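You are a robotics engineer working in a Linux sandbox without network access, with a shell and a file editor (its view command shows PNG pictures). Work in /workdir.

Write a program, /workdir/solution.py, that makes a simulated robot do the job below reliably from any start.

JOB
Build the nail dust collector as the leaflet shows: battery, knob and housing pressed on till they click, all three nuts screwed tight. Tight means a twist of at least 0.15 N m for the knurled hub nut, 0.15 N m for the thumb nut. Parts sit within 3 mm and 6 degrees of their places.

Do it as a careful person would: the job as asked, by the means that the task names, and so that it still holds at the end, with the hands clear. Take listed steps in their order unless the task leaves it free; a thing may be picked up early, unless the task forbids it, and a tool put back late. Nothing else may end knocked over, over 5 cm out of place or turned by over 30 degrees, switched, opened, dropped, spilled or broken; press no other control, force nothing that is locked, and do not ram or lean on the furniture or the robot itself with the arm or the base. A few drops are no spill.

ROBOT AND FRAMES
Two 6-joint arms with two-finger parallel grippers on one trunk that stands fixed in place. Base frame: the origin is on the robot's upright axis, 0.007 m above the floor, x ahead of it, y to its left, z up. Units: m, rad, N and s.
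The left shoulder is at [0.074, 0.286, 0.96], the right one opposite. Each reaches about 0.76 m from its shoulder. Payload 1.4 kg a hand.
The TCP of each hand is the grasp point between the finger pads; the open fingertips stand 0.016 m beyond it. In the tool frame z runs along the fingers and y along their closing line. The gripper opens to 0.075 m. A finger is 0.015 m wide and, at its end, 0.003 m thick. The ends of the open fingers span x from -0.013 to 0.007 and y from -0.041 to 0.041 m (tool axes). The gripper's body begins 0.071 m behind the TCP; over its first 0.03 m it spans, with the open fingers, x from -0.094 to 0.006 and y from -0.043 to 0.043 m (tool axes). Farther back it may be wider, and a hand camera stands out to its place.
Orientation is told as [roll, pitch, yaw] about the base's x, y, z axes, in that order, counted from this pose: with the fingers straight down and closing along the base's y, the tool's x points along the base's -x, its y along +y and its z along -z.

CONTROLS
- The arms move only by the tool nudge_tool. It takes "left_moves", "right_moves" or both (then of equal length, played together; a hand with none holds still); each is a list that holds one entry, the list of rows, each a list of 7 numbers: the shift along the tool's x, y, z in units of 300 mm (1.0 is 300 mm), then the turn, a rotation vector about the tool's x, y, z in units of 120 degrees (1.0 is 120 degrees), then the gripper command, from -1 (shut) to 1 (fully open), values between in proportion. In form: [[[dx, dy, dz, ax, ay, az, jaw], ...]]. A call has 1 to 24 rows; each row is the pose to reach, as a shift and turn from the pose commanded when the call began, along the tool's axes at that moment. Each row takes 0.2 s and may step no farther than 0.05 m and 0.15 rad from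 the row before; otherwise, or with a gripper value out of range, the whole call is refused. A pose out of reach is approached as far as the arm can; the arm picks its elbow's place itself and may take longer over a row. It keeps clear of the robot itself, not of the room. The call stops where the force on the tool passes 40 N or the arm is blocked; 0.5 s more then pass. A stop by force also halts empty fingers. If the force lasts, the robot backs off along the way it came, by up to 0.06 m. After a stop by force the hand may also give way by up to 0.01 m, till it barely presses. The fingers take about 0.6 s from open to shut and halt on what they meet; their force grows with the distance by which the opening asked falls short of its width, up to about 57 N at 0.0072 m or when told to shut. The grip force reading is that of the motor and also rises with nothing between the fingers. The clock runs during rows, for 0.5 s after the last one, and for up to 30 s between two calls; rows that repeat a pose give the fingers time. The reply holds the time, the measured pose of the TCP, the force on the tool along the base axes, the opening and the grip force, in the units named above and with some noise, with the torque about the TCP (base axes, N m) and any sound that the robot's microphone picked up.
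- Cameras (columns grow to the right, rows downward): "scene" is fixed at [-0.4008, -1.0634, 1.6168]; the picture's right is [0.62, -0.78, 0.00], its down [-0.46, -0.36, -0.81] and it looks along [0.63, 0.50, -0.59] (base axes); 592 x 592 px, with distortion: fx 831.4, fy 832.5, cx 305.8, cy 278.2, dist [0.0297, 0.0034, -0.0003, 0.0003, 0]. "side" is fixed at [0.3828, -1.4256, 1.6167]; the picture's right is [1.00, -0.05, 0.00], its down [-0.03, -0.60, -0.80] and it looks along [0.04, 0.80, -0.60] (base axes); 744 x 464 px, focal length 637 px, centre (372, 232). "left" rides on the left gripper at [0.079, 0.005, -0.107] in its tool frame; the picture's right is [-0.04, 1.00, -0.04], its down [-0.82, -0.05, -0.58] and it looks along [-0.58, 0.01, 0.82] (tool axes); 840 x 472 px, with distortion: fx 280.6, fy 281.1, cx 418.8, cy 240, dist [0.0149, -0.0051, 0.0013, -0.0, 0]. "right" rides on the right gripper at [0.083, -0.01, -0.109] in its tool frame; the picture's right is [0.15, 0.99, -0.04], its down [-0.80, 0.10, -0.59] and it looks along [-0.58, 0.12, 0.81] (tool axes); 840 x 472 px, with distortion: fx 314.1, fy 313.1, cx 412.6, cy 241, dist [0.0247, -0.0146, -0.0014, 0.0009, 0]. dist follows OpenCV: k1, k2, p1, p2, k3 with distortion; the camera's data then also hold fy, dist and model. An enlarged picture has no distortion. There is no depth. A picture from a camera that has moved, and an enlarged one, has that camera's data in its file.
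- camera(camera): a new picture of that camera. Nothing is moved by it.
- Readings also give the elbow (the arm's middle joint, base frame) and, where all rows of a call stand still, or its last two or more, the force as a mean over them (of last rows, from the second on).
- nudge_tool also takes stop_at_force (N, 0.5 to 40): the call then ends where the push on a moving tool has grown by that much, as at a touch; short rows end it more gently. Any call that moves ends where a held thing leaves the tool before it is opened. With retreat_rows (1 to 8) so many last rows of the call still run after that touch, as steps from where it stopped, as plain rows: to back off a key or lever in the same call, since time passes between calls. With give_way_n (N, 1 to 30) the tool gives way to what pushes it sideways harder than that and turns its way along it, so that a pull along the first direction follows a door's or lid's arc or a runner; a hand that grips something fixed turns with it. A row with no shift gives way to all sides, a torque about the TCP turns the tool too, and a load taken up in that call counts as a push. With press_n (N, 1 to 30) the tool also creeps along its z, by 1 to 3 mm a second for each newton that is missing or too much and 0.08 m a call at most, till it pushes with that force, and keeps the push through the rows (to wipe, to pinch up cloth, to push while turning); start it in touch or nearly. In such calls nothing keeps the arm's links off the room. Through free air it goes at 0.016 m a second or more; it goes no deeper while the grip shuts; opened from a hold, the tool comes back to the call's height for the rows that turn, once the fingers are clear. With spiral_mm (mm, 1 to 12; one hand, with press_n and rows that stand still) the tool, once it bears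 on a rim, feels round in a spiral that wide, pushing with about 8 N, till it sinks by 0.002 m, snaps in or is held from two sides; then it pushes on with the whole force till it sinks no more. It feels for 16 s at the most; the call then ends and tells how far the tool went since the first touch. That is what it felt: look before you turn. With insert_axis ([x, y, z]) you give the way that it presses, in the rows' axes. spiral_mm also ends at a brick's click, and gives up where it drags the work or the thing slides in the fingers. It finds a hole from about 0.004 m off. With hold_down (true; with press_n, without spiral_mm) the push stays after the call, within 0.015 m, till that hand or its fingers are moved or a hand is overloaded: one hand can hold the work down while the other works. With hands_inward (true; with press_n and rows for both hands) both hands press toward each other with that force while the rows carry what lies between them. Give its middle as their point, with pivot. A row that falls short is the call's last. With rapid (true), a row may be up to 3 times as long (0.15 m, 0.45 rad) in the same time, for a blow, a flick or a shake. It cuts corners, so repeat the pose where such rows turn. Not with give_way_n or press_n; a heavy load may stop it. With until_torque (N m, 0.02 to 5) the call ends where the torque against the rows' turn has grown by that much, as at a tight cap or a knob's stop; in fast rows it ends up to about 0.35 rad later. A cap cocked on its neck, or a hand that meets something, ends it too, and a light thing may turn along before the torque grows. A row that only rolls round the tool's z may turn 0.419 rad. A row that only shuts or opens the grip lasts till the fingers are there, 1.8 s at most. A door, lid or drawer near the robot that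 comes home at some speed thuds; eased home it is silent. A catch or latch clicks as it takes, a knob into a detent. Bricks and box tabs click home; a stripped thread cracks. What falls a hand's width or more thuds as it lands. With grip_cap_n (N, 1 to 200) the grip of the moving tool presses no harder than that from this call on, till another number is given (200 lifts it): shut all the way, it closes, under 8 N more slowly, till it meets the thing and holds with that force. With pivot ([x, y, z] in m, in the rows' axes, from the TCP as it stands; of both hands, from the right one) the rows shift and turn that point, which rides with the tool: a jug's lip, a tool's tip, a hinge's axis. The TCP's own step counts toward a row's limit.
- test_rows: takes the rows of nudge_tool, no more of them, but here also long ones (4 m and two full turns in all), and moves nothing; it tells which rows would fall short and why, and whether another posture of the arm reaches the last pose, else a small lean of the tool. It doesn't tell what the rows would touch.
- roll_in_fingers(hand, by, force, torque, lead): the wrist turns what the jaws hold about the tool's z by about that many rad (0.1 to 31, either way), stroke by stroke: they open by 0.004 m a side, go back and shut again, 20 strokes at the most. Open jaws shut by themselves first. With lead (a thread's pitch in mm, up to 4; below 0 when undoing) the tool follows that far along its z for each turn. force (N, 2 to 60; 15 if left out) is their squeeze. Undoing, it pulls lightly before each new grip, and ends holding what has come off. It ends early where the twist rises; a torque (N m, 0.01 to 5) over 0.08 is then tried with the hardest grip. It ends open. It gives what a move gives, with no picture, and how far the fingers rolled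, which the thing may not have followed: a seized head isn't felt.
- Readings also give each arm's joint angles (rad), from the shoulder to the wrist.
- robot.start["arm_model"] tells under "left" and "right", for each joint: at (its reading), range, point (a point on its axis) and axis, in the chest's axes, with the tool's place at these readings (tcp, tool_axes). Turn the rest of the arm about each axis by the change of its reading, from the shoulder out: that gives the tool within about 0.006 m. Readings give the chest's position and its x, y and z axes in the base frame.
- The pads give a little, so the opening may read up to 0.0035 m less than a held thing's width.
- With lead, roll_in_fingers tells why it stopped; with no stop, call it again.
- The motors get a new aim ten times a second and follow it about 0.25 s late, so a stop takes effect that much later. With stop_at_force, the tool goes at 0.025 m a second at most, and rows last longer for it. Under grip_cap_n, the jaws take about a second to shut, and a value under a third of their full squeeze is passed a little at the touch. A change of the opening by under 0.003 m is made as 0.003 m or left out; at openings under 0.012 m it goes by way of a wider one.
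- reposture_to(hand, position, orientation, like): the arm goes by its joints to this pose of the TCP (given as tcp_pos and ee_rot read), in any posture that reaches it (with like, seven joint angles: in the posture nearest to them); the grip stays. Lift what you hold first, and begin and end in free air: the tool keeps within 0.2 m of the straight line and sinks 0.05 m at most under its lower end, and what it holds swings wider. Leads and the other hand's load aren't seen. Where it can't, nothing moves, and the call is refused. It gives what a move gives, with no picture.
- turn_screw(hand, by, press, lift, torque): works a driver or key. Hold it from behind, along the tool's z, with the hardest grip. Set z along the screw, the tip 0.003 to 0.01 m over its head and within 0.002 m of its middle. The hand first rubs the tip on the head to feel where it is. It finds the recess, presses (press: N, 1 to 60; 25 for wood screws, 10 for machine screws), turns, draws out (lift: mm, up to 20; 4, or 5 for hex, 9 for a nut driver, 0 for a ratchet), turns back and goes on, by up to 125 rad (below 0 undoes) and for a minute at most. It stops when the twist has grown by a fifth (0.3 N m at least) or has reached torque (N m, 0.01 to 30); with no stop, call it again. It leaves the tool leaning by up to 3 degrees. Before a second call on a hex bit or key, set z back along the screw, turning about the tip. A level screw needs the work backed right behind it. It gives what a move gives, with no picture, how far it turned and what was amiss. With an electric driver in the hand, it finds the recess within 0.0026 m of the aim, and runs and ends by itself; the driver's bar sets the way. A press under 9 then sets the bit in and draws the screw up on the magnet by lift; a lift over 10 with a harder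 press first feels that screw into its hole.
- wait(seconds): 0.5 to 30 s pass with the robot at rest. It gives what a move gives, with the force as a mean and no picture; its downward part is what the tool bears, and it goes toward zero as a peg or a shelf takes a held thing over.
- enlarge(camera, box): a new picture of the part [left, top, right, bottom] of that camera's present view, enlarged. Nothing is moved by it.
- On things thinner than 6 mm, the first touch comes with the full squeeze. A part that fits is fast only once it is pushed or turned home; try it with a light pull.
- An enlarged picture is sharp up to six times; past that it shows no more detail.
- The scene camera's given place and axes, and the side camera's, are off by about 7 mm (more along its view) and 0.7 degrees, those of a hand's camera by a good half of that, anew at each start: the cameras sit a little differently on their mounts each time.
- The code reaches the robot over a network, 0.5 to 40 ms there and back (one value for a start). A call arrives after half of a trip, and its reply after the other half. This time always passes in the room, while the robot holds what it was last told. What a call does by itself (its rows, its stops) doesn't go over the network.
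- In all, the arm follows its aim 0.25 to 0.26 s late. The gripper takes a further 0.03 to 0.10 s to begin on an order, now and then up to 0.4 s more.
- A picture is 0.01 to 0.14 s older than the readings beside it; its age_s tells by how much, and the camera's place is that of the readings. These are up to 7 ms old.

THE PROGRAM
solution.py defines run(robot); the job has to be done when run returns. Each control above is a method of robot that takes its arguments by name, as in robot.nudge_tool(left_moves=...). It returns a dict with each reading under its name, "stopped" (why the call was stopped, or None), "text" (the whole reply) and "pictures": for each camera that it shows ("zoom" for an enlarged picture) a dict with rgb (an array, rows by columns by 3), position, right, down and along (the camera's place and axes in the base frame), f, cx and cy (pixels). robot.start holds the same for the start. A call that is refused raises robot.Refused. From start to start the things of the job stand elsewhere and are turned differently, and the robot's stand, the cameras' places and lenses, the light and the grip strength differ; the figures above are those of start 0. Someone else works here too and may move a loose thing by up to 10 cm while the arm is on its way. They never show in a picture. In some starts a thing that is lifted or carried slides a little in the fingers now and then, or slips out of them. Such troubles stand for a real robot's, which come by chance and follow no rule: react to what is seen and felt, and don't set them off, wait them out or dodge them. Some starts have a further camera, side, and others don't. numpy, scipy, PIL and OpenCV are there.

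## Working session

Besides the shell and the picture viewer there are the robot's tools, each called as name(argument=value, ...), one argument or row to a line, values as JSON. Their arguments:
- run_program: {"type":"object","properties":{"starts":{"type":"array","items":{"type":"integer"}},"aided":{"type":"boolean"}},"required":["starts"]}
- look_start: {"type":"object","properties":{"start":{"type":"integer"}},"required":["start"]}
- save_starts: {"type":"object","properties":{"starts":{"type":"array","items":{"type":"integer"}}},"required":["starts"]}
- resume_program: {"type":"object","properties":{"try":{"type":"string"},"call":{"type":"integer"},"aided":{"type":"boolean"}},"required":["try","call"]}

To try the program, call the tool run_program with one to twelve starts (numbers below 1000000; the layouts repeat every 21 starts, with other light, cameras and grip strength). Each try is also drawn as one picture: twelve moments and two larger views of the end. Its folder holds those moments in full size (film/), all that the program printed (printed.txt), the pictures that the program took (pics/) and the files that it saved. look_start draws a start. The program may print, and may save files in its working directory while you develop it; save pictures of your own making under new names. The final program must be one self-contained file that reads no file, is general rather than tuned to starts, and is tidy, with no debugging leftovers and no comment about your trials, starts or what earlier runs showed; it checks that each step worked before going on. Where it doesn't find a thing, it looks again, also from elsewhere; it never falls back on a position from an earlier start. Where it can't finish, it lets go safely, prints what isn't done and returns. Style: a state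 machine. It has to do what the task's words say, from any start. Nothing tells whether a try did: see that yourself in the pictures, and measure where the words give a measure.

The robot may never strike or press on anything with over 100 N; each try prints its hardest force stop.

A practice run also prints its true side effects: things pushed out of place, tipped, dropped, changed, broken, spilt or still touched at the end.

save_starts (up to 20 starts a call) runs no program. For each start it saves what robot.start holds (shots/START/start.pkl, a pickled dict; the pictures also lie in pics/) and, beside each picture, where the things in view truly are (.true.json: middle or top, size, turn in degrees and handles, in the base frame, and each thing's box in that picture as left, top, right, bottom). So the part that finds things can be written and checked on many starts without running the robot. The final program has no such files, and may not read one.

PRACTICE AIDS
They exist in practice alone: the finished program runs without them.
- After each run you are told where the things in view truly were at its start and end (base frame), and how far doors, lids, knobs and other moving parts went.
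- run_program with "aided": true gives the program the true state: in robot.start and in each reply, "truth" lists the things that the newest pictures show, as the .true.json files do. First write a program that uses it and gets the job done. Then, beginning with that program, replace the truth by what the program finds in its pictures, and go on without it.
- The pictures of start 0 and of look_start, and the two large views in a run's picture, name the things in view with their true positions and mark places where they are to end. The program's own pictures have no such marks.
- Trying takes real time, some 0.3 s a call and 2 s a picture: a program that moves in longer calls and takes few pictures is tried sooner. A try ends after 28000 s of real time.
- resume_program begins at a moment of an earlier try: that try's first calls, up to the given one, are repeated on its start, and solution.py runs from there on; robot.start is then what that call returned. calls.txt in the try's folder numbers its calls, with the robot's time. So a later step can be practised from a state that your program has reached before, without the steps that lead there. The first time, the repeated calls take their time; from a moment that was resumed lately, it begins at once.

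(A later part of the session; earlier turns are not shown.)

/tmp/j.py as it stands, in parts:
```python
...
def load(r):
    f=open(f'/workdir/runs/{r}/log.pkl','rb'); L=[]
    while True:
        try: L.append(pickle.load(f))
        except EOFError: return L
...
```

```bash
cd /workdir && cat src/60_plan.py
```

```text
# ---------------------------------------------------------------- choosing grips, places and paths

PICK_GAPS, RELEASE_GAP = (16 * MM, 9 * MM), 9 * MM
TILTS = np.array([0, 7, -7, 14, -14, 21, -21, 28, -28, 35, -35, 41, -41, 44, 46, 48, 50]) * DEG
TIPS = np.array([(x, 0, z) for z, *ends, _, _ in FINGER[:2] for x in ends]) * MM - PINCH
RELAY_COST = 3.0
CARE = 5.0  # An awkward hand counts more at a seat: it sees the seat badly, and a push bends its wrist.
TRUNK_FRONT = 0.161


class Move(collections.namedtuple("Move", "cost arm thing hand width source goal seat", defaults=[None] * 7)):
    """The hand takes a thing that has the source pose and brings it to the goal, which lies in the seat if one is named."""

    def __bool__(self):
        return self.arm is not None


NO_MOVE = Move(math.inf)


def hold(point, yaw, tilt):
    """The hand's pose for a grip. However it is tilted, the fingertips reach equally far down."""
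    R = hand_axes(yaw, tilt)
    return pose(point - UP * (np.min(TIPS @ R[2]) + TIPS[0, 2]) - R @ PINCH, R)


def upright_holds(thing):
    """Poses of the hand in a thing's frame, each with the width between the fingers."""
    return [(hold(point * thing.scale, yaw, tilt), width * thing.scale)
            for point, width, yaw in thing.kind.grips for tilt in TILTS]


def toppled_holds(thing):
    lying = pose(thing.shape.middle * thing.scale, thing.upper_side @ rot_y(math.pi / 2))
    length, width, height = np.ptp(thing.corners(inv(lying)), axis=0)
    return [(lying @ hold(UP * max(0.0, 8 * MM - height / 2), k * math.pi / 2, tilt), length if k % 2 else width)
            for k in range(4) for tilt in TILTS]


def strain(arm, T, rise=0.04, beyond=8 * MM):
    """How awkward tool poses are for an arm; infinite where it cannot reach so far beyond them and rise from there."""
    T = T.copy()
    T[..., :2, 3] += unit(T[..., :2, 3] - arm.base[:2]) * beyond
    low, high = (inverse(arm.base, raised(T, dz)) - arm.faults[:6] for dz in (0.0, rise))
    spare = np.minimum(leeway(low), leeway(high))
    tilt = np.arccos(np.clip(-T[..., 2, :3] @ rot_y(7 * DEG)[:, 2], -1, 1))
    cost = ((tilt / (25 * DEG)) ** 2 + (T[..., 2, 1] / 0.25) ** 2 + 0.15 * low[..., 5] ** 2
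            + ramp(-high[..., 2], -1.0, -0.4) ** 2 + 2 * ramp(-spare, -0.2, 0.0) ** 2)
    return np.where(spare > 0.02, cost, math.inf)


def unlikeness(poses, T, per_metre=1.0):
    return np.linalg.norm((poses - T) * (1, 1, 1, per_metre), axis=(1, 2))


def distance_from(arm, points):
    return np.linalg.norm(points[..., :2] - arm.base[:2], axis=-1)


def joint_line(arm, a, b):
    poses = [forward(arm.base, q)[0] for q in np.linspace(a, b, 7)]
    steps = [gap(A, B) for A, B in zip(poses, poses[1:])]
    count = int(6 * max(max(norm(d[:3]) / 0.042, norm(d[3:]) / 0.135) for d in steps)) + 1
    return list(np.linspace(a, b, count + 1)[1:])


def lifted(arm, q, height):
    """A posture like q with the tool at least so high."""
    T = forward(arm.base, q)[0]
    if height <= T[2, 3]:
        return q
    straight = inverse(arm.base, raised(T, height - T[2, 3]))
    if leeway(straight) > 0.02:
        return straight
    for _ in range(3):
        p = forward(arm.base, q)[0][:3, 3]
        q = q - np.eye(6)[1] * (height - p[2]) / distance_from(arm, p)
    return q


class Planner:
    CELL, ORIGIN, CELLS = 5 * MM, np.array([0.1, -0.9]), (300, 160)

    def __init__(self, world):
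        self.world = world
        self.reserved, self.ignored, self.failed_grips, self.pick_gap = [], [], [], PICK_GAPS[0]

    def clearance(self, body, bodies, limit):
        """How far a body is from the table, the robot's trunk and the other bodies, up to the limit."""
        shape, scale, T = body
        x, _, z = apply(T, shape.corners * scale).T
        limit = min(limit, z.min() - self.world.table.T[2, 3], np.maximum(x - TRUNK_FRONT, z - self.world.right.base[2]).min())
        for other in bodies:
            limit = separation(body, other, limit)
        return limit

    def crowding(self, T, opening, held, bodies):
        """How tight it is for a hand at T that opens so wide round the held body. The fingertips may brush a board."""
        opening, boards = round(min(opening, FULL_OPENING) / MM), [board.shape for board in self.world.boards]
        hand = hand_shape(opening), 1.0, raised(T, 5 * MM)
        tips = self.clearance(hand, [body for body in bodies + [held] if body[0] not in boards], 4 * MM) / MM
        if tips < 2:
            return math.inf
        tips = self.clearance(hand, [body for body in bodies if body[0] in boards], tips * MM) / MM
        rest = self.clearance((hand_shape(opening, tips=False), 1.0, T), bodies, 14 * MM) / MM
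        return math.inf if rest < 3 else ((4 - tips) / 1.5) ** 2 + ((14 - rest) / 6) ** 2

    def cheapest(self, arm, thing, goals, onward, best, seat=None, ghosts=()):
        """The best move of a thing to one of the goals, which have these onward costs, if it beats the best so far."""
        swivels = np.array([0, -15, 15, -30, 30] if thing.toppled and not arm.load else [0]) * DEG
        if arm.load:
            holds, sources = [(inv(thing.local), arm.width)], thing.T[None]
        elif thing.toppled:
            holds = toppled_holds(thing)
            sources = np.array([pose(thing.middle, rot_z(a)) @ shifted(thing.T, -thing.middle) for a in swivels])
        else:
            holds, sources = upright_holds(thing), turned(thing.T, thing.kind.turns)
        weight, rise = (CARE, seat.mouth + 0.02) if seat else (0.5, 0.04)
        foot, bodies = thing.corners(goals[0])[:, 2].min(), self.world.bodies([thing, *self.ignored]) + list(ghosts)
        take, put = np.zeros((len(holds), len(sources))), np.full((len(holds), len(goals)), math.inf)
        for h, (G, width) in enumerate(holds):
            if not arm.load:
                take[h] = strain(arm, sources @ G, beyond=MM) + 0.1 * unlikeness(sources @ G, arm.T) + 25 * swivels ** 2
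                take[h] += sum(3 * (unlikeness(sources @ G, failed, 10) < 0.4) for failed in self.failed_grips)
            lowest = apply(goals[0] @ G, hand_shape(round(width / MM)).corners)[:, 2].min()
            if take[h].min() + np.min(onward) < best.cost and lowest > foot - 3 * MM:
                put[h] = weight * strain(arm, goals @ G, rise) + onward
        taken, placed = {(0, 0)} if arm.load else set(), set()
        for gain in np.linspace(0, 1.5, 500):
            h = np.argmin(take.min(1) + put.min(1))
            (G, width), s, g = holds[h], take[h].argmin(), put[h].argmin()
            if take[h, s] + put[h, g] + gain >= best.cost:
                break
            if (h, s) not in taken:
                taken.add((h, s))
                take[h, s] += self.crowding(sources[s] @ G, width + self.pick_gap, thing.body(sources[s]), bodies)
                if take[h, s] < math.inf and self.world.hides(thing, (sources[s] @ G @ arm.camera.local)[:3, 3]):
                    take[h, s] += 4
            if (h, g) not in placed and take[h, s] < math.inf:
                placed.add((h, g))
                put[h, g] += self.crowding(goals[g] @ G, width + RELEASE_GAP, thing.body(goals[g]), bodies)
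            if take[h, s] + put[h, g] < best.cost:
                best = Move(take[h, s] + put[h, g], arm, thing, sources[s] @ G, width, sources[s], goals[g], seat)
        return best

    def spots(self, thing, attitudes, obstacles):
        """Poses on a grid over the table, for each attitude, and a cost for the lack of flat room round each."""
        world, roomy, flat = self.world, np.zeros(self.CELLS, np.uint8), np.ones(self.CELLS, np.uint8)

        def hull(points, origin=self.ORIGIN):
            return cv2.convexHull(np.rint((points[:, :2] - origin) / self.CELL).astype(np.int32))

        boards = [apply(board.T, board.shape.corners) for board in world.boards]
        cv2.fillConvexPoly(roomy, hull(np.vstack(boards)), 1)
        delicate = thing.kind.small or thing.kind is CHASSIS
        free = cv2.dilate(roomy, np.ones((3, 3)), iterations=0 if delicate else 6)
        cv2.polylines(flat, [hull(board) for board in boards], True, 0)
        for shape, scale, T in obstacles:
            corners = apply(T, shape.corners * scale)
            taller = corners[:, 2] - world.table.T[2, 3] - thing.shape.high[2]
            outline = hull(corners[taller <= max(0.025, taller.min() + MM)])
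            for mask, margin in ((free, 0.02), (roomy, 0.02 + np.clip(taller.max(), 0, 0.09))):
                cv2.fillConvexPoly(mask, outline, 0)
                cv2.polylines(mask, [outline], True, 0, round(margin / self.CELL))
        room = np.dstack([cv2.distanceTransform(mask, cv2.DIST_L2, 3) for mask in (free, roomy, flat)]) * self.CELL
        cells = 3 * np.argwhere(free[::3, ::3])[:, ::-1]
        places = np.column_stack([self.ORIGIN + cells * self.CELL, np.zeros(len(cells))])
        places[:, 2] = world.ground(places, world.things)
        half = int(thing.shape.extent / self.CELL) + 1
        poses, rooms = [], []
        for R in attitudes:
            T = pose(-R @ thing.shape.middle * thing.scale, R)
            corners, footprint = thing.corners(T), np.zeros((2 * half + 1,) * 2, np.uint8)
            cv2.fillConvexPoly(footprint, hull(corners, -half * self.CELL), 1)
            rooms.append(cv2.erode(room, footprint)[cells[:, 1], cells[:, 0]])
            poses.append(np.tile(raised(T, 3 * MM - corners[:, 2].min()), (len(cells), 1, 1)))
            poses[-1][:, :3, 3] += places
        poses, rooms = np.array(poses), np.minimum(rooms, 1.0) / MM
        lack = np.where(rooms > 6, (np.maximum(0, 25 - rooms) / (14, 14, 12)) ** 2, (math.inf, 5.0, math.inf if delicate else 4.0))
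        return poses, lack.sum(-1) + 2 * np.linalg.norm(places - thing.middle, axis=-1)

    def finishing_holds(self, thing, seat):
        """The best few ways to hold a thing in its seat: cost, arm and hold."""
        goals, bodies, found = turned(seat.pose(), seat.turns), self.world.bodies([thing, *self.ignored]), {}
        holds = upright_holds(thing)
        costs = np.array([[strain(arm, goals @ G, seat.mouth + 0.02) for G, _ in holds] for arm in self.world.arms])
        for a, h, g in np.argwhere(np.isfinite(costs))[np.argsort(costs[np.isfinite(costs)])][:200]:
            if (a, h) not in found and len(found) < 8:
                G, width = holds[h]
                tight = self.crowding(goals[g] @ G, width + RELEASE_GAP, thing.body(goals[g]), bodies)
                if tight < math.inf:
                    found[a, h] = (CARE * costs[a, h, g] + tight, self.world.arms[a], G)
        return list(found.values())

    def relay(self, thing, seat, best=NO_MOVE):
        """The best move to a free spot from where the thing gets to its seat well, unless the given one is better."""
        world = self.world
        finishes = self.finishing_holds(thing, seat) if seat else []
        finishes = finishes or [(0.0, self.nearest_arm(world.chassis), G) for k in (1, 5, 9)
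                                for G, _ in upright_holds(thing)[k::len(TILTS)]]
        least = RELAY_COST + min(cost for cost, _, _ in finishes)
        askew = (25 if thing.kind.turns == ROUND else 10) * DEG
        for tilt, extra in [(0.0, 0.0), (askew, 1.0), (math.pi / 2, 4 * RELAY_COST)][:3 if thing.toppled else 1]:
            if least + extra >= best.cost:
                break
            side = thing.upper_side.T if thing.toppled else np.eye(3)
            yaws = [rot_z(2 * math.pi * k / ROUND) for k in range(ROUND)]
            goals, costs = self.spots(thing, [R @ rot_y(-tilt) @ side for R in yaws],
                                      world.bodies([thing, *world.boards, *self.ignored]) + self.reserved)
            standing = goals @ pose(R=side.T @ rot_y(tilt) @ side)
            onward = np.min([cost + strain(arm, standing @ G) for cost, arm, G in finishes], 0)
            onward = np.tile(onward.reshape(thing.kind.turns, -1, goals.shape[1]).min(0), (thing.kind.turns, 1))
            goals, costs = goals.reshape(-1, 4, 4), (costs + onward + RELAY_COST + extra).ravel()
            for arm in self.free_arms(thing):
                reach = distance_from(arm, goals[:, :3, 3])
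                averted = 1 + np.sum(goals[:, :2, 2] * (goals[:, :2, 3] - arm.base[:2]), 1) / reach
                total = costs + (tilt > askew) * (((reach - 0.4) / 0.08) ** 2 + 3 * averted)
                handy = np.argsort(total + (np.maximum(0, reach - 0.45) / 0.1) ** 2)[:3000]
                best = self.cheapest(arm, thing, goals[handy], total[handy], best)
        return best

    def free_arms(self, thing):
        return [arm for arm in self.world.arms if arm.load is thing] or sorted(
            self.world.arms, key=lambda arm: distance_from(arm, thing.middle))

    def nearest_arm(self, thing):
        return min(self.world.arms, key=lambda arm: distance_from(arm, thing.middle))

    def direct(self, thing, goals, seat=None):
        best = NO_MOVE
        for arm in self.free_arms(thing):
            best = self.cheapest(arm, thing, goals, 0.0, best, seat)
        return best

    def bring(self, thing, seat):
        """The next move of a thing on the way to its seat."""
        return self.relay(thing, seat, NO_MOVE if thing.toppled else self.direct(thing, turned(seat.pose(), seat.turns), seat))

    def berth(self):
        """A better place for the chassis, if there is one. It leaves room for a hand that leans over to a far part."""
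        world, chassis = self.world, self.world.chassis

        def remoteness(T):
            reach = distance_from(self.nearest_arm(chassis), (T @ (FAN_X * MM, 0, 0, 1))[..., :3])
            return (np.maximum(0, np.abs(reach - 0.41) - 0.03) / 0.035) ** 2

        def covers(point, radius):
            local = np.abs(np.einsum("nij,ni->nj", poses[:, :2, :2], point[:2] - poses[:, :2, 3]))
            return np.linalg.norm(np.maximum(0, local - chassis.shape.high[:2] * chassis.scale), axis=1) < radius

        attitudes = [rot_z(heading(chassis.T[:3, 0]) + turn * DEG) for turn in (0, -10, 10)]
        poses, costs = self.spots(chassis, attitudes, [])
        poses, costs = poses.reshape(-1, 4, 4), (0.4 * costs + remoteness(poses) + RELAY_COST + [[0], [0.2], [0.2]]).ravel()
        for thing in world.loose():
            costs += covers(thing.middle, thing.shape.extent + 0.02) * (0.3 if thing.toppled else 0.5 + 35 * thing.shape.extent)
            outward = (thing.middle - self.nearest_arm(thing).base) * (1, 1, 0)
            if norm(outward) > 0.63:
                costs += 8 * covers(thing.middle - 0.135 * unit(outward), 0.05)
        return poses[costs.argmin()] if costs.min() < remoteness(chassis.T) else None

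    def in_the_way(self, but):
        """The loose things that lie where room is reserved, or could not be taken once that room is filled."""
        def hemmed_in(thing):
            goals = raised(turned(thing.T, 1 if thing.toppled else thing.kind.turns), 0.01)
            return not any(self.cheapest(arm, thing, goals, 0.0, Move(8.0), None, self.reserved) for arm in self.world.arms)

        gaps = [(min(separation(thing.body(), ghost, 0.15) for ghost in self.reserved), thing)
                for thing in self.world.loose() if thing.kind is not but]
        return [thing for room, thing in gaps if room < 0.01 or (room < 0.15 and but is HOUSING and hemmed_in(thing))]

    def hindrances(self, thing, errand):
        """Loose things that stand in the way of an errand with this one. As each is named, the errand's room is reserved."""
        reserved = self.reserved
        others = sorted(set(self.world.loose()) - {thing}, key=lambda other: norm(other.middle - thing.middle))
        for group in [[other] for other in others] + [[other for other in others if other.kind.small], others]:
            self.reserved, self.ignored = reserved, group
            move, self.ignored = errand(), []
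            if move and group:
                room = [(hand_shape(round((move.width + self.pick_gap) / MM)), 1.0, move.hand), thing.body(move.goal)]
                self.reserved = reserved + room
                yield min(group, key=lambda other: min(separation(other.body(), body, 0.3) for body in room))

    def stroke(self, seat):
        """The longest turn that an arm can give a nut in one grip: the arm, and the hand's poses in the nut's frame."""
        nut, best, turner = seat.thing, [], None
        (point, width, _), bodies = nut.kind.grips[0], self.world.bodies([nut])
        for arm, tilt in itertools.product(self.free_arms(nut), TILTS[TILTS >= 0]):
            run, longest = [], best
            for yaw in heading(seat.pose()[:3, :3].T @ (nut.middle - arm.base)) + np.arange(2.0, -2.0, -0.135):
                G = hold(point * nut.scale, yaw, tilt)
                T = seat.pose() @ G
                fits = strain(arm, T) < math.inf and self.crowding(T, width + 0.012, nut.body(seat.pose()), bodies) < 2
                run = run + [G] if fits else []
                longest = max(longest, run, key=len)
            if len(longest) > 1.1 * len(best):
                best, turner = longest, arm
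        if len(best) < 4:
            raise Setback(f"no arm can turn the {nut.name}")
        return turner, np.array(best)

    def path(self, arm, T, opening):
        """Postures that lead to a tool pose over whatever is in the way, no higher than needed."""
        ends, bodies = [arm.true_q, inverse(arm.base, T)], self.world.bodies([arm.load])

        def room(H):
            limit = self.clearance((hand_shape(round(opening / MM)), 1.0, H), bodies, 0.02)
            return self.clearance(arm.load.body(H @ arm.load.local), bodies, limit) if arm.load else limit

        needed = [min(0.008, room(arm.T) - 4 * MM), 0.016, min(0.008, room(T) - 4 * MM)]
        heights = min(arm.T[2, 3], T[2, 3]) + np.arange(0, 0.32, 0.015)
        for share, height in itertools.product((1.0, 0.3), heights):
            stops = [ends[0], *(lifted(arm, q, height) for q in ends), ends[1]]
            legs = [[] if a is b else joint_line(arm, a, b) for a, b in zip(stops, stops[1:])]
            if all(room(H) >= min(least, least * share) for first, leg, least in zip(stops, legs, needed)
                   for H in dense([forward(arm.base, q)[0] for q in [first] + leg], 0.02)):
                return sum(legs, [])
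        raise Setback(f"the {arm.side} arm has no clear path")
```

```bash
cd /workdir && cat src/45_motion.py src/50_kit.py
```

```text
# ---------------------------------------------------------------- moving an arm

class Setback(Exception):
    """A step did not go as planned."""


class Arm(Posed):
    """An arm's readings and commands. T is where its tool is believed to be in truth."""
    OFFSET = np.array([20, 20, 20, 25, 25, 50]) * 1e-3
    SLACK = np.array([2.5, 1.2, 1.5, 4, 4, 6]) * 1e-3
    SAG = np.array([3, 4, 12]) * 1e-3
    SLACK_TRAVEL = np.array([0.01, 0.1, 0.1, 0.05, 0.02, 0.02])

    def __init__(self, robot, belief, side):
        self.robot, self.belief, self.side = robot, belief, side
        self.sign = 1 if side == "right" else -1
        chest, model = np.array(robot.start["chest position"]), robot.start["arm_model"][side]
        self.base = chest + (0.06, -0.3 * self.sign, 0.0)
        self.faults = np.zeros(15)
        self.states = belief.enlist(self, np.concatenate([self.OFFSET, self.SLACK, self.SAG]))
        self.q, self.force, self.opening, self.load, self.clicked = None, np.zeros(3), FULL_OPENING, None, False
        self.read(robot.start)
        U, _, V = np.linalg.svd(np.array(model["tool_axes"]).T)
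        self.note(pose(chest + model["tcp"], U @ V))
        self.aim = self.reading
        self.camera = Camera(belief, side, robot.start["pictures"][side], self)

    def read(self, reply):
        roll, pitch, yaw = reply[self.side + "_ee_rot"]
        self.note(pose(reply[self.side + "_tcp_pos"], rot_z(yaw) @ rot_y(pitch) @ rot_x(roll) @ rot_y(math.pi)))
        self.width = reply[self.side + "_gripper_width"]
        self.grips = self.width > 0.4 * MM and reply[self.side + "_grip_force"] > 0.6
        self.clicked |= any(sound in str(reply.get("heard")) for sound in ("snap", "click"))
        before, self.force = self.force, np.array(reply[self.side + "_contact_force"])
        self.doubt(max(0.0, norm(self.force - before) - 3) / 4)

    def doubt(self, times):
        """The joints may have given way by so many times their slack."""
        slack = self.states[6:12]
        self.belief.P[slack, slack] += (times * self.SLACK) ** 2

    def note(self, reading):
        """Takes a new reading of the tool's pose. What was known of the joints' slack fades as they move."""
        q = inverse(self.base, reading)
        if self.q is not None:
            moved = np.abs(q - self.q)
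            kept = np.exp(-(moved + 0.1 * moved.max()) / self.SLACK_TRAVEL)
            slack, P = self.states[6:12], self.belief.P
            self.faults[6:12] *= kept
            P[slack] *= kept[:, None]
            P[:, slack] *= kept
            P[slack, slack] += (1 - kept ** 2) * self.SLACK ** 2
        self.reading, self.q = reading, q
        self.effect = self.fault_effect(q)
        self.correct(0.0)

    def fault_effect(self, q):
        """How offsets, slack and sag under the arm's own weight add to the joint angles."""
        _, points, axes = forward(self.base, q)
        middles = [(points[1] + points[2]) / 2, (points[2] + points[3]) / 2, points[4] + 0.04 * axes[5]]
        weights = [-14.4 * UP, -9.6 * UP, -14.4 * UP]
        effect = np.hstack([np.eye(6), np.eye(6), np.zeros((6, 3))])
        for i in range(3):
            effect[i + 1, 12 + i] = np.cross(middles[i:] - points[i + 1], weights[i:]).sum(0) @ axes[1]
        return effect

    def correct(self, change):
        self.faults += change
        self.true_q = self.q + self.effect @ self.faults
        self.T = forward(self.base, self.true_q)[0]

    def jacobian(self):
        T, points, axes = forward(self.base, self.true_q)
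        J = np.zeros((6, Belief.SIZE))
        J[:, self.states] = np.vstack([np.cross(axes, T[:3, 3] - points).T, axes.T]) @ self.effect
        return J

    def within_reach(self, T):
        q = inverse(self.base, T)
        bent = q + max(0.0, JOINT_LOW[2] - q[2]) * np.array([0, -0.49, 1, -0.51, 0, 0])
        return T if leeway(q) > 0 else forward(self.base, np.clip(bent, JOINT_LOW, JOINT_HIGH))[0]

    def aims_for(self, postures):
        """The commands that lead the arm, which is now in free air, through these true joint angles."""
        lag = inverse(self.base, self.aim) - self.q
        return [forward(self.base, q + lag - self.fault_effect(q) @ self.faults)[0] for q in postures]

    def play(self, aims, opening=None, pace=0.045, **options):
        """Commands these poses one after the other, by pace (m) a row. Tells why it was stopped, if it was."""
        self.opening = self.opening if opening is None else min(opening, FULL_OPENING)
        aims = dense([self.aim] + [self.within_reach(aim) for aim in aims], pace)
        for first in range(0, len(aims), 18):
            steps = [inv(self.aim) @ aim for aim in aims[first:first + 18]]
            rows = [[*(S[:3, 3] / 0.3), *(rot_log(S[:3, :3]) / (120 * DEG)), 2 * self.opening / FULL_OPENING - 1]
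                    for S in steps]
            reply = self.robot.nudge_tool(**{self.side + "_moves": [np.array(rows).tolist()]}, **options)
            self.read(reply)
            self.aim = self.reading if reply["stopped"] else aims[first + len(steps) - 1]
            if reply["stopped"]:
                return reply["stopped"]
        return None

    def move(self, aims, opening=None, pace=0.045):
        stopped = self.play(aims, opening, pace)
        if stopped:
            raise Setback(f"the {self.side} arm was stopped: {stopped}")

    def rise(self, dz, pace=0.015):
        self.move([raised(self.aim, dz)], pace=pace)

    def relax(self, dz=0.0):
        """Ends whatever push the tool gives, and rises by so much."""
        self.move([raised(self.reading, dz)] * 2, pace=0.006)

    def go(self, T, gain=1.0, pace=0.01):
        """Moves the tool straight towards a true pose, and lets it come to rest."""
        self.move([nudged(self.aim, gap(T, self.T) * gain)] * 3, pace=pace)

    def jaws(self, opening):
        if self.play([self.aim] * (3 if opening else 1), opening):
            self.play([self.aim] * 2, opening)

    def set_gap(self, opening):
        """Closes the fingers to just this opening. They may overshoot, and then need time or a new run-up."""
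        for attempt in range(7):
            if attempt:
                self.jaws(opening + (6 + attempt) * MM)
            settled = any(not self.play([self.aim] * 12, opening) for _ in range(4))
            if settled and -0.3 * MM < self.width - opening < 0.9 * MM:
                return


def dense(poses, pace=0.045):
    """The poses after the first, with as many between them as the rows' limits need."""
    rows = []
    for A, B in zip(poses, poses[1:]):
        d = gap(B, A)
        count = int(max(norm(d[:3]) / pace, norm(d[3:]) / 0.145)) + 1
        rows += [nudged(A, d * (k + 1) / count) for k in range(count)]
    return rows


# ---------------------------------------------------------------- the parts, how they are held and where they go

ROUND = 24
CLICK, RAM, THREAD = "pressed on till it clicks", "used crosswise to press the housing home", "screwed tight"


class Kind:
    """turns: how often it looks the same in a full turn. grips: (point in mm, width in mm, yaws in degrees)."""

    def __init__(self, name, shape, colour, turns, grips, count=1, flips=False):
        self.name, self.shape, self.colour, self.turns, self.count = name, shape, colour, turns, count
        self.grips = [(np.array(point) * MM, width * MM, yaw * DEG) for point, width, yaws in grips for yaw in yaws]
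        self.flip = pose(2 * shape.middle, rot_x(math.pi)) if flips else None
        self.small = shape.extent < 0.04
        self.least_score = 0.5 if self.small else 0.4

    def attitudes(self):
        """The ways in which it may lie about."""
        step = (30 if self.turns == ROUND else 10 if self.small else 6) * DEG
        if not self.grips:
            return [rot_z(yaw * DEG) for yaw in range(-120, -59, 3)]
        ways = [(np.eye(3), self.turns)]
        if self.turns == ROUND:
            ways += [(rot_y(90 * DEG), 1 if self.flip is None else 2), (rot_y(35 * DEG), 1)]
        elif self.small:
            ways += [(rot_y(90 * DEG) @ rot_z(k * math.pi / 8), 1) for k in range(8)]
        return [rot_z(yaw) @ R for R, turns in ways for yaw in np.arange(0, 2 * math.pi / turns - 1e-6, step)]


CHASSIS = Kind("chassis", chassis_shape(), GREY, 1, [((68, y, 22), 54, (90, 270)) for y in (-40, 0, 40)])
KNOB = Kind("knob", knob_shape(), PINK, ROUND, [((0, 0, 9.5), 22, [0])])
BATTERY = Kind("battery", battery_shape(), GREEN, 2, [((0, 0, 29), 46, [0]), ((0, 0, 29), 34, [90])])
DAMPER = Kind("damper", ring_shape(6.97, 10.75, BLUE), BLUE, ROUND, [((0, 0, 8.5), 14, [0])], 4, True)
MOTOR = Kind("motor", motor_shape(), BLACK, 4, [((0, 0, 12.5), 34, range(0, 90, 15))])
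IMPELLER = Kind("impeller", impeller_shape(), GREEN, 6, [((0, 0, 17.5), 32, range(0, 60, 15))])
HUB_NUT = Kind("hub nut", ring_shape(10.9, 12.15, BRASS), BRASS, ROUND, [((0, 0, 9.5), 22, [0])], 1, True)
HOUSING = Kind("housing", housing_shape(), GREY, 2, [((58, y, 50), 8, (90, 270)) for y in (0, -25, 25)]
               + [((x, 58, 50), 8, (0, 180)) for x in (-30, 30)])
FILTER = Kind("filter", filter_shape(), BLACK, 2, [((35, 0, 18), 3, (90, 270)), ((35, 0, 18), 32, (0, 180))])
GRILLE = Kind("grille", grille_shape(), PINK, 2, [((0, 0, 12.5), 12, [90]), ((0, 0, 12.5), 60, [0])])
THUMB_NUT = Kind("thumb nut", ring_shape(11.45, 13.1, BLACK), BLACK, ROUND, [((0, 0, 9.5), 23, [0])], 2, True)
LEAFLET = Kind("leaflet", leaflet_shape(), PAPER, 1, [])
KIT = [IMPELLER, GRILLE, FILTER, MOTOR, CHASSIS, LEAFLET, HOUSING, BATTERY, KNOB, HUB_NUT, DAMPER, THUMB_NUT]


def turned(T, count):
    return np.array([T @ pose(R=rot_z(2 * math.pi * k / count)) for k in range(count)])


class Thing(Frame):
    def __init__(self, belief, kind):
        super().__init__(belief, None, np.eye(4), np.zeros(6))
        self.kind, self.name, self.shape = kind, kind.name, kind.shape
        self.known, self.seat, self.score, self.scaled = False, None, 1.0, kind is not LEAFLET

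    @property
    def scale(self):
        return self.belief.scale if self.scaled else 1.0

    @property
    def middle(self):
        return apply(self.T, self.shape.middle * self.scale)

    @property
    def toppled(self):
        return self.kind.small and lean(self.T) > 45 * DEG

    @property
    def upper_side(self):
        """Which side is up while it is toppled, as a turn about its own axis."""
        yaw = heading(self.T[2])
        return rot_z(yaw if self.kind.turns == ROUND else yaw - wrap(yaw, math.pi / 2))

    def corners(self, T=None):
        return apply(self.T if T is None else T, self.shape.corners * self.scale)

    def body(self, T=None):
        return self.shape, self.scale, self.T if T is None else T


class Board(Frame):
    THICKNESS = 8 * MM
    known = True

    def __init__(self, belief, side):
        super().__init__(belief, None, np.eye(4), np.zeros(6))
        self.half, self.shape = side / 2, Shape(15)
        self.shape.box(span(self.half / MM), span(self.half / MM), (0, self.THICKNESS / MM), SLATE)
        self.shape.done()

    def lay(self, table, landmark, local):
        """Puts it on the table, as well known as the landmark beside it."""
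        self.put(landmark, table.T @ local, spread((2, 2, 30), (10, 10, 1)))
        self.attach(table)
        self.pin(local, spread((1e4, 1e4, 0.1), (0.02, 0.02, 1e3)))

    def body(self):
        return self.shape, 1.0, self.T


class Seat:
    """Where a part goes on its host (mm), how far it slides in (mm), and how it is made fast."""

    def __init__(self, kind, landmarks, place, depth, fixing=None, turns=None, yaw=0.0):
        self.kind, self.landmarks, self.host, self.fixing = kind, landmarks, landmarks[0], fixing
        self.place, self.depth, self.turns, self.yaw = np.array(place) * MM, depth * MM, turns or kind.turns, yaw
        self.thing, self.done = None, False

    def pose(self, above=0.0):
        return self.host.T @ pose(self.place * self.host.scale + UP * above, rot_z(self.yaw))

    @property
    def mouth(self):
        return self.depth * self.host.scale

    def nearest(self, T, above=0.0):
        """The pose over this seat that is the least turned from T."""
        own = self.pose(above)
        yaw = heading((inv(own) @ T)[:3, 0])
        return own @ pose(R=rot_z(yaw if self.turns == ROUND else yaw - wrap(yaw, 2 * math.pi / self.turns)))

    def misfit(self, thing):
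        """How far a thing is beside and above this seat, and how far it is turned from it."""
        d = inv(self.nearest(thing.T)) @ thing.T
        return norm(d[:2, 3]), d[2, 3], norm(rot_log(d[:3, :3]))

    @property
    def proud(self):
        """How high a thing may seem to rest here: a nut on its thread, the housing on its clips."""
        return self.mouth - 1.5 * MM if self.fixing == THREAD else 6 * MM if self.kind is HOUSING else 4 * MM

    def holds(self, thing):
        beside, above, turn = self.misfit(thing)
        return beside < 4 * MM and turn < 8 * DEG and above + 0.5 * turn * thing.shape.extent < self.proud


def leaflet_steps(chassis, motor, impeller, housing, grille):
    """The housing clicks only under a push on its middle, so the grille serves as a bar across its rim."""
    posts = [(FAN_X + x, y, PLATE_TOP) for x in span(POST) for y in span(POST)]
    return [Seat(KNOB, [chassis], (*KNOB_SHAFT, 34), 10, CLICK),
            Seat(BATTERY, [chassis], (*BAY, BAY_FLOOR), POD_TOP - BAY_FLOOR, CLICK),
            *[Seat(DAMPER, [chassis], post, 22) for post in posts],
            Seat(MOTOR, [chassis], (FAN_X, 0, 23), 11),
            Seat(IMPELLER, [motor, chassis], (0, 0, 18), 29, turns=ROUND),
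            Seat(HUB_NUT, [motor, impeller, chassis], (0, 0, 36), 11, THREAD),
            Seat(HOUSING, [chassis], (FAN_X, 0, PLATE_TOP), 10),
            Seat(GRILLE, [housing, chassis], (0, 0, 72), 18, RAM, yaw=90 * DEG),
            Seat(FILTER, [housing, chassis], (0, 0, 62), 10),
            Seat(GRILLE, [housing, chassis], (0, 0, 72), 18),
            *[Seat(THUMB_NUT, [housing, grille, chassis], (0, y, 77), 13, THREAD) for y in span(STUD_Y)]]
```

```bash
cd /workdir && cat /tmp/t.py; cat src/22_hand.py; cat tools/rp.py; ls runs/023_start192 runs/023_start192/film | head -40
```

```text
import sys; sys.path.insert(0,'/workdir/tools')
import rp, numpy as np, top, cv2
name,last,kind=sys.argv[1],int(sys.argv[2]),sys.argv[3]
m=rp.go(name,last)
J=m.JOB; w=J.world; P=J.planner
np.set_printoptions(precision=1,suppress=True)
t=[t for t in w.loose() if t.kind is getattr(m,kind)][0]
print(t.middle*1e3,m.err(t),(m.inv(w.chassis.T)@t.T)[:3,3]*1e3/t.scale,t.T[:3,2])
cv2.imwrite('/tmp/top_%s.png'%name,top.top(w,[]))
arm=w.right
holds=m.toppled_holds(t) if t.toppled else m.upright_holds(t); bodies=w.bodies([t])
src=[t.T] if t.toppled else m.turned(t.T,t.kind.turns)
R=[]
for h,(G,wd) in enumerate(holds):
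  for s,X in enumerate(src):
    T=X@G; st=float(m.strain(arm,T,beyond=.001))
    if st<1e9:
        o=round(wd*1e3+9); hand=m.hand_shape(o),1.,m.raised(T,.005)
        R.append((round(P.clearance(hand,[b for b in bodies if b[0] not in [x.shape for x in w.boards]],.02)*1e3,1),round(P.clearance((m.hand_shape(o,tips=False),1.,T),bodies,.02)*1e3,1),round(m.separation(hand,t.body(X),.02)*1e3,1),h//17,round(m.TILTS[h%17]/m.DEG),s,round(st,1),round(P.crowding(T,wd+.009,t.body(X),bodies),1)))
for r in sorted(R,reverse=True)[:8]: print([float(x) for x in r])


# ---------------------------------------------------------------- the hand, in mm in the tool frame

# Sections of a finger: z, front x, back x, and its inner and outer face counted from the opening.
FINGER = [(16.2, 6.3, -2.6, 0.6, 1.9), (14.7, 7.0, -5.5, 0.0, 2.8), (-10.5, 6.5, -27.7, 0.6, 7.6),
          (-16.5, 6.9, -33.0, 1.1, 9.5), (-47.2, 6.9, -66.0, 3.5, 22.4), (-53.6, 8.3, -87.7, 2.7, 23.7)]
PINCH = np.array([0.0, 0.0, 10 * MM])
FULL_OPENING = 0.075


@functools.lru_cache(maxsize=None)
def hand_shape(opening, body=True, tips=True, fine=False):
    s = Shape(1.0, creases=False)
    for k in (-1, 1):
        rings = [[(x, k * (opening / 2 + y), z) for x, y in ((f, i), (f, o), (b, i + 0.6 * (o - i)), (b, i))]
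                 for z, f, b, i, o in FINGER[0 if tips else 3:]]
        for j, (low, high) in enumerate(zip(rings[1:], rings)):
            s.spacing = (1.2 if j else 0.25) if fine else 12
            s.prism(low, high, BLACK, edges="z" if j else "zt")
    if body:
        s.spacing = 30
        s.box((-94, 8), (-62, 62), (-101, -60), BLACK)
        s.box((-78, -10), (-34, 34), (-200, -101), BLACK)
        s.box((-10, 80), (-8, 8), (-125, -100), BLACK, edges="x")
        s.box((-16, 16), (-20, 20), (-16, 16), BLACK, place=pose((81, 0, -108), rot_y(-35 * DEG)))
    return s.done()
"""rp.py RUN_START last_call [solution]: replays and draws the believed world to /tmp/m.png; importable"""
import sys,os; sys.path.insert(0,'/workdir/tools')
import replay,cv2,top,numpy as np
def go(name,last,sol=None):
    r,s=name.split('_'); d=f'{r}_start{s}'
    return replay.run(os.path.abspath(sol or f'/workdir/runs/{d}/solution.py'),d,last)
if __name__=='__main__':
    S=go(sys.argv[1],int(sys.argv[2]),*sys.argv[3:]); J=S.JOB; w=J.world
    cv2.imwrite('/tmp/m.png',top.top(w,[J.move.thing.body(J.move.goal)] if J.move.arm else []))
    for b in w.boards: print(b.T[:3,3]*1e3,b.half*2,S.heading(b.T[:3,0])/S.DEG)
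    print([(t['centre'],t['size'],t['yaw']) for t in S.REC.start.get('truth') or [] if 'board' in t['name']])
runs/023_start192:
calls.txt
film
film.png
fits.pkl
log.pkl
my.txt
pics
printed.txt
solution.py

runs/023_start192/film:
00_0s.png
01_6s.png
02_18s.png
03_25s.png
04_38s.png
05_44s.png
06_56s.png
07_61s.png
08_132s.png
09_168s.png
10_236s.png
11_239s.png
```

View /workdir/runs/023_start192/film/11_239s.png

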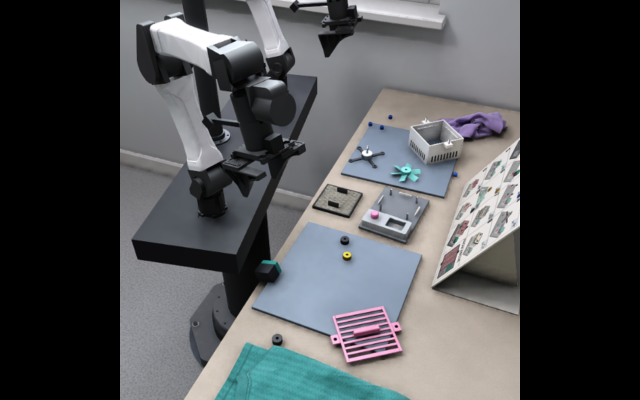

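```bash
cd /workdir && ./lg 023_192 0 2000 'ERR|SET|CHOOSE|batt' | head -30; tail -3 runs/023_start192/calls.txt; sed -n 1,43p src/10_arm.py
```

```text
19 p17  exam side battery ok 0.89 sh 0.98 [211.7 -378.5 766.2] err [-0.8 3.6 4.5] tilt 88/89 
77 p50  STATE choose battery scale 0.946 cpu 23 real 152 
77 p50  SETBACK choose no battery is in sight and in reach 
77 p50  STATE recover battery 
81 p50  STATE choose battery scale 0.946 cpu 57 real 215 
81 p50  SETBACK choose no battery is in sight and in reach 
81 p50  STATE recover battery 
85 p50  STATE choose battery scale 0.946 cpu 90 real 275 
85 p50  SETBACK choose no battery is in sight and in reach 
85 p50  STATE recover battery 
89 p50  STATE choose battery scale 0.946 cpu 123 real 334 
89 p50  SETBACK choose no battery is in sight and in reach 
89 p50  STATE recover battery 
93 p50  STATE choose battery scale 0.946 cpu 156 real 392 
93 p50  SETBACK choose no battery is in sight and in reach 
93 p50  STATE finish battery scale 0.946 cpu 190 real 430 
93 204.6 s nudge_tool
94 235.9 s nudge_tool
95 239.1 s nudge_tool


# ---------------------------------------------------------------- arm kinematics

SHOULDER_OUT, UPPER_ARM, FOREARM, ELBOW_CRANK, WRIST_LINK = 0.02, 0.264, 0.25224, 0.24017, 0.074
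WRIST_TO_TCP = np.array([0.044, 0.0, 0.1663])
JOINT_LOW = np.array([-2.58, -1.53, 0.40, -1.53, -1.53, -2.05])
JOINT_HIGH = np.array([2.58, 2.05, 3.05, 1.53, 1.53, 2.05])


def forward(base, q):
    """Tool pose, and a point and the axis of every joint."""
    R1 = rot_z(q[0])
    R2 = R1 @ rot_y(q[1])
    R3 = R1 @ rot_y(q[1] + q[2] - ELBOW_CRANK)
    R4 = R1 @ rot_y(q[1] + q[2] + q[3])
    R6 = R4 @ rot_x(q[4]) @ rot_z(q[5])
    p2 = base + R1[:, 0] * SHOULDER_OUT
    p3 = p2 + R2[:, 2] * UPPER_ARM
    p4 = p3 + R3[:, 2] * FOREARM
    p5 = p4 + R4[:, 2] * WRIST_LINK
    axes = np.array([UP, R1[:, 1], R1[:, 1], R1[:, 1], R4[:, 0], R6[:, 2]])
    return pose(p5 + R6 @ WRIST_TO_TCP, R6), np.array([base, p2, p3, p4, p5, p5]), axes


def inverse(base, T):
    """Joint angles for one tool pose or many. Out of reach the elbow comes out straight, which is past its limit."""
    R = T[..., :3, :3]
    x, y, height = np.moveaxis(T[..., :3, 3] - R @ WRIST_TO_TCP - base, -1, 0)
    swing = np.arctan2(y, x)
    c, s = np.cos(swing)[..., None], np.sin(swing)[..., None]
    ahead, aside = c * R[..., 0, :] + s * R[..., 1, :], c * R[..., 1, :] - s * R[..., 0, :]
    pitch = np.arctan2(ahead[..., 2], R[..., 2, 2]) % (2 * math.pi)
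    r, z = np.hypot(x, y) - SHOULDER_OUT - WRIST_LINK * np.sin(pitch), height - WRIST_LINK * np.cos(pitch)
    bend = np.arccos(np.clip((r * r + z * z - UPPER_ARM ** 2 - FOREARM ** 2) / (2 * UPPER_ARM * FOREARM), -1, 1))
    shoulder = np.arctan2(r, z) - np.arctan2(FOREARM * np.sin(bend), UPPER_ARM + FOREARM * np.cos(bend))
    elbow = bend + ELBOW_CRANK
    return np.stack([swing, shoulder, elbow, pitch - shoulder - elbow,
                     -np.arcsin(np.clip(aside[..., 2], -1, 1)), np.arctan2(aside[..., 0], aside[..., 1])], -1)


def leeway(q):
    return np.minimum(q - JOINT_LOW, JOINT_HIGH - q).min(-1)
```

```bash
cd /workdir && sed -n 1,166p src/20_shape.py | grep -n -A22 'def separation'; sed -n 1,60p src/20_shape.py; ls shots | tr '\n' ' '; cat start0/pics/000_side.json
```

```text
155:def separation(a, b, limit):
156-    """About how far apart two bodies (shape, scale, pose) are, up to the limit."""
157-    for (shape, scale, T), (other, other_scale, other_T) in ((a, b), (b, a)):
158-        relative = inv(T) @ other_T
159-        if norm(apply(relative, other.middle * other_scale) - shape.middle * scale) > (
160-                shape.extent * scale + other.extent * other_scale + limit):
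161-            break
162-        points = apply(relative, other.probes * other_scale) / scale
163-        points = points[np.all((points > shape.low - abs(limit)) & (points < shape.high + abs(limit)), 1)]
164-        if len(points):
165-            limit = min(limit, shape.distance(points).min() * scale)
166-    return limit

# ---------------------------------------------------------------- shapes made of convex solids

BLACK, SLATE, GREY, WHITE, STEEL, BLUE, PINK, GREEN, BRASS, PAPER, HOLE, CREASE = range(12)


def rectangle(x, y, z):
    return [(x[0], y[0], z), (x[1], y[0], z), (x[1], y[1], z), (x[0], y[1], z)]


class Shape:
    """Convex solids with sample points on their edges. It is described in mm and kept in m."""

    def __init__(self, spacing, creases=True):
        self.spacing, self.creases = spacing, creases
        self.solids, self.samples = [], []

    def _edge(self, a, b, n1, n2, radius, material, side=0, owner=None):
        count = max(1, int(norm(b - a) / self.spacing + 0.37))
        owner = len(self.solids) if owner is None else owner
        for t in (np.arange(count) + 0.5) / count:
            self.samples.append([*(a + (b - a) * t), *unit(b - a), *n1, *n2, radius, side, material, owner])

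    @staticmethod
    def _faces(low, high):
        """Outward normals of the sides, the bottom and the top between two rings, and a point of each."""
        sides = np.cross(np.roll(low + high, -1, 0) - low - high, np.roll(high - low, -1, 0) + high - low)
        normals = unit(np.vstack([sides] + [np.cross(r[1] - r[0], r[2] - r[1]) for r in (low, high)]))
        points = np.vstack([(np.roll(low + high, -1, 0) + low + high) / 4, low.mean(0), high.mean(0)])
        normals *= np.sign(np.sum(normals * (points - (low + high).mean(0) / 2), 1))[:, None]
        return normals, points

    def _solid(self, low, high, material, grow=0.0):
        normals, points = self._faces(low, high)
        corners = np.vstack([low, high])
        corners = corners + grow * np.sign(corners - corners.mean(0))
        self.solids.append((normals, np.sum(normals * points, 1) + grow, material, corners))

    def prism(self, low, high, material, radius=0.0, edges="xyz"):
        """Edges: x and y name alternate edges of both rings, b and t the bottom and the top ring, z those between them."""
        low, high = np.array(low, float), np.array(high, float)
        n, _ = self._faces(low, high)
        count = len(low)
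        for i in range(count):
            j = (i + 1) % count
            if "xy"[i % 2] in edges or "b" in edges:
                self._edge(low[i], low[j], n[i], n[-2], radius, material)
            if "xy"[i % 2] in edges or "t" in edges:
                self._edge(high[i], high[j], n[i], n[-1], radius, material)
            if "z" in edges:
                self._edge(low[j], high[j], n[i], n[j], radius, material)
        self._solid(low, high, material, radius)

    def box(self, x, y, z, material, radius=0.0, edges="xyz", place=np.eye(4)):
        x, y, z = [(min(s) + radius, max(s) - radius) for s in (x, y, z)]
        self.prism(*(apply(place, rectangle(x, y, h)) for h in z), material, radius, edges)

    def _rim(self, centre, radius, flat, outward, material, bevel=0.0, owner=None):
        count = max(12, int(2 * math.pi * radius / self.spacing + 0.37))
        for a in np.arange(count) * 2 * math.pi / count:
0 1 10 1008 11 12 13 14 15 16 17 18 19 2 20 21 24 3 31 4 42 5 6 7 8 9 {"position": [0.3828, -1.4256, 1.6167], "right": [0.9988, -0.0497, 0.0], "down": [-0.0296, -0.5952, -0.8031], "along": [0.0399, 0.8021, -0.5959], "f": 637.2, "cx": 372.0, "cy": 232.0, "age_s": 0.106}
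```

View /workdir/start0/pics/000_side.png

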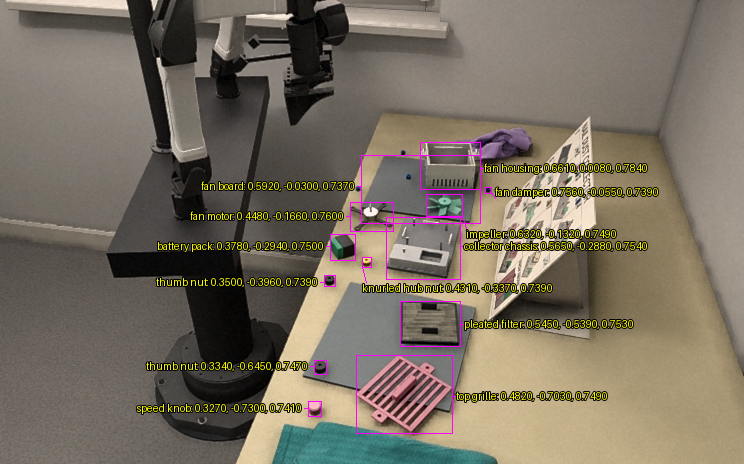

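```bash
cd /workdir && python -c "
import json,numpy as np
c=json.load(open('start0/pics/000_side.json'));p=np.array(c['position'])
def ray(u,v): return np.array(c['along'])+(u-c['cx'])/c['f']*np.array(c['right'])+(v-c['cy'])/c['f']*np.array(c['down'])
for a,b in (((107,253),(113,277)),((232,250),(236,276))):
    r=ray(*a);X=p+r*(0.96-p[2])/r[2];r=ray(*b);Y=p+r*(X[1]-p[1])/r[1];print(X,Y)
"; sed -n 85,153p src/20_shape.py
```

```text
[-0.01442552 -0.57814106  0.96      ] [-0.01707266 -0.57814106  0.9078849 ]
[ 0.1913021 -0.5803365  0.96     ] [ 0.19074267 -0.5803365   0.90316755]

    def border(self, a, b, facing, outward, material):
        """A line on a face where a colour ends."""
        self._edge(a, b, facing, outward, 0.0, material, owner=-1)

    def patch(self, x, y, z, material, place=np.eye(4)):
        """A rectangle drawn on a face that looks along z."""
        ring = apply(place, [(x[0], y[0], z), (x[1], y[0], z), (x[1], y[1], z), (x[0], y[1], z)])
        for a, b in zip(ring, np.roll(ring, -1, 0)):
            self.border(a, b, place[:3, 2], unit((a + b) / 2 - ring.mean(0)), material)

    def add(self, other, place):
        R, first = place[:3, :3], len(self.solids)
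        self.samples += [[*apply(place, s[:3]), *(np.reshape(s[3:12], (3, 3)) @ R.T).ravel(), *s[12:15],
                          s[15] + first * (s[15] >= 0)] for s in other.samples]
        self.solids += [(normals @ R.T, offsets + normals @ R.T @ place[:3, 3], material, apply(place, corners))
                        for normals, offsets, material, corners in other.solids]

    def done(self):
        s = np.array(self.samples).reshape(-1, 16)
        s = s[np.random.default_rng(0).permutation(len(s))]
        self.anchor, self.tangent, self.n1, self.n2 = s[:, 0:3] * MM, s[:, 3:6], s[:, 6:9], s[:, 9:12]
        self.radius, self.side = s[:, 12] * MM, s[:, 13]
        self.material, self.owner = s[:, 14].astype(int), s[:, 15].astype(int)
        self.normals = np.vstack([solid[0] for solid in self.solids])
        self.offsets = np.concatenate([solid[1] for solid in self.solids]) * MM
        self.first = np.cumsum([0] + [len(solid[1]) for solid in self.solids[:-1]])
        self.materials = np.array([solid[2] for solid in self.solids])
        self.corners = np.vstack([solid[3] for solid in self.solids]) * MM
        self.low, self.high = self.corners.min(0), self.corners.max(0)
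        self.middle = (self.low + self.high) / 2
        self.extent = np.linalg.norm(self.corners - self.middle, axis=1).max()
        self.probes = np.vstack([self.corners, self.anchor[:200]])
        return self

    def hits(self, eye, points):
        """For each solid and ray from the eye, where the ray enters: 1 is at its point, inf is a miss."""
        along = (self.normals @ (points - eye).T).astype(np.float32)
        along[np.abs(along) < 1e-9] = 1e-9
        t = (self.offsets - self.normals @ eye).astype(np.float32)[:, None] / along
        inward, outward = np.where(along < 0, t, -np.inf), np.where(along > 0, t, np.inf)
        spans = list(zip(self.first, [*self.first[1:], None]))
        enter = np.array([inward[a:b].max(0) for a, b in spans])
        leave = np.array([outward[a:b].min(0) for a, b in spans])
        return np.where((enter < leave) & (enter > 0), enter, np.inf)

    def distance(self, points):
        """How far at least the points are from the shape; below zero inside it."""
        beyond = points @ self.normals.T - self.offsets
        return np.maximum.reduceat(beyond, self.first, axis=1).min(1)

    def outline(self, eye):
        """Edge points as seen from the eye: places, directions across the edge, materials, and which are in view."""
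        ray = eye - self.anchor
        across = np.cross(self.tangent, ray)
        clear = np.linalg.norm(across, axis=1)
        across, ray = unit(across), unit(ray)
        f1, f2 = np.sum(self.n1 * ray, 1), np.sum(self.n2 * ray, 1)
        drawn, smooth = self.owner < 0, self.side != 0
        outward = np.where(drawn[:, None], self.n2, self.n1 + self.n2)
        across *= np.where(smooth, self.side, np.sign(np.sum(across * outward, 1) + 1e-9))[:, None]
        crease = ~drawn & ~smooth & (f1 > 0.15) & (f2 > 0.15) & (self.radius < 1.1 * MM)
        shown = np.where(drawn, f1 > 0.2, np.where(smooth, clear > 2.5 * self.radius, (f1 * f2 < 0) | crease))
        grazing = np.minimum(self.radius / np.maximum(clear, 1e-9), 0.9)[:, None]
        toward = unit(ray - self.tangent * np.sum(ray * self.tangent, 1)[:, None])
        points = self.anchor + self.radius[:, None] * np.where(
            crease[:, None], unit(outward), across * np.sqrt(1 - grazing ** 2) + toward * grazing)
        return points, across, np.where(crease, CREASE, self.material), shown
```

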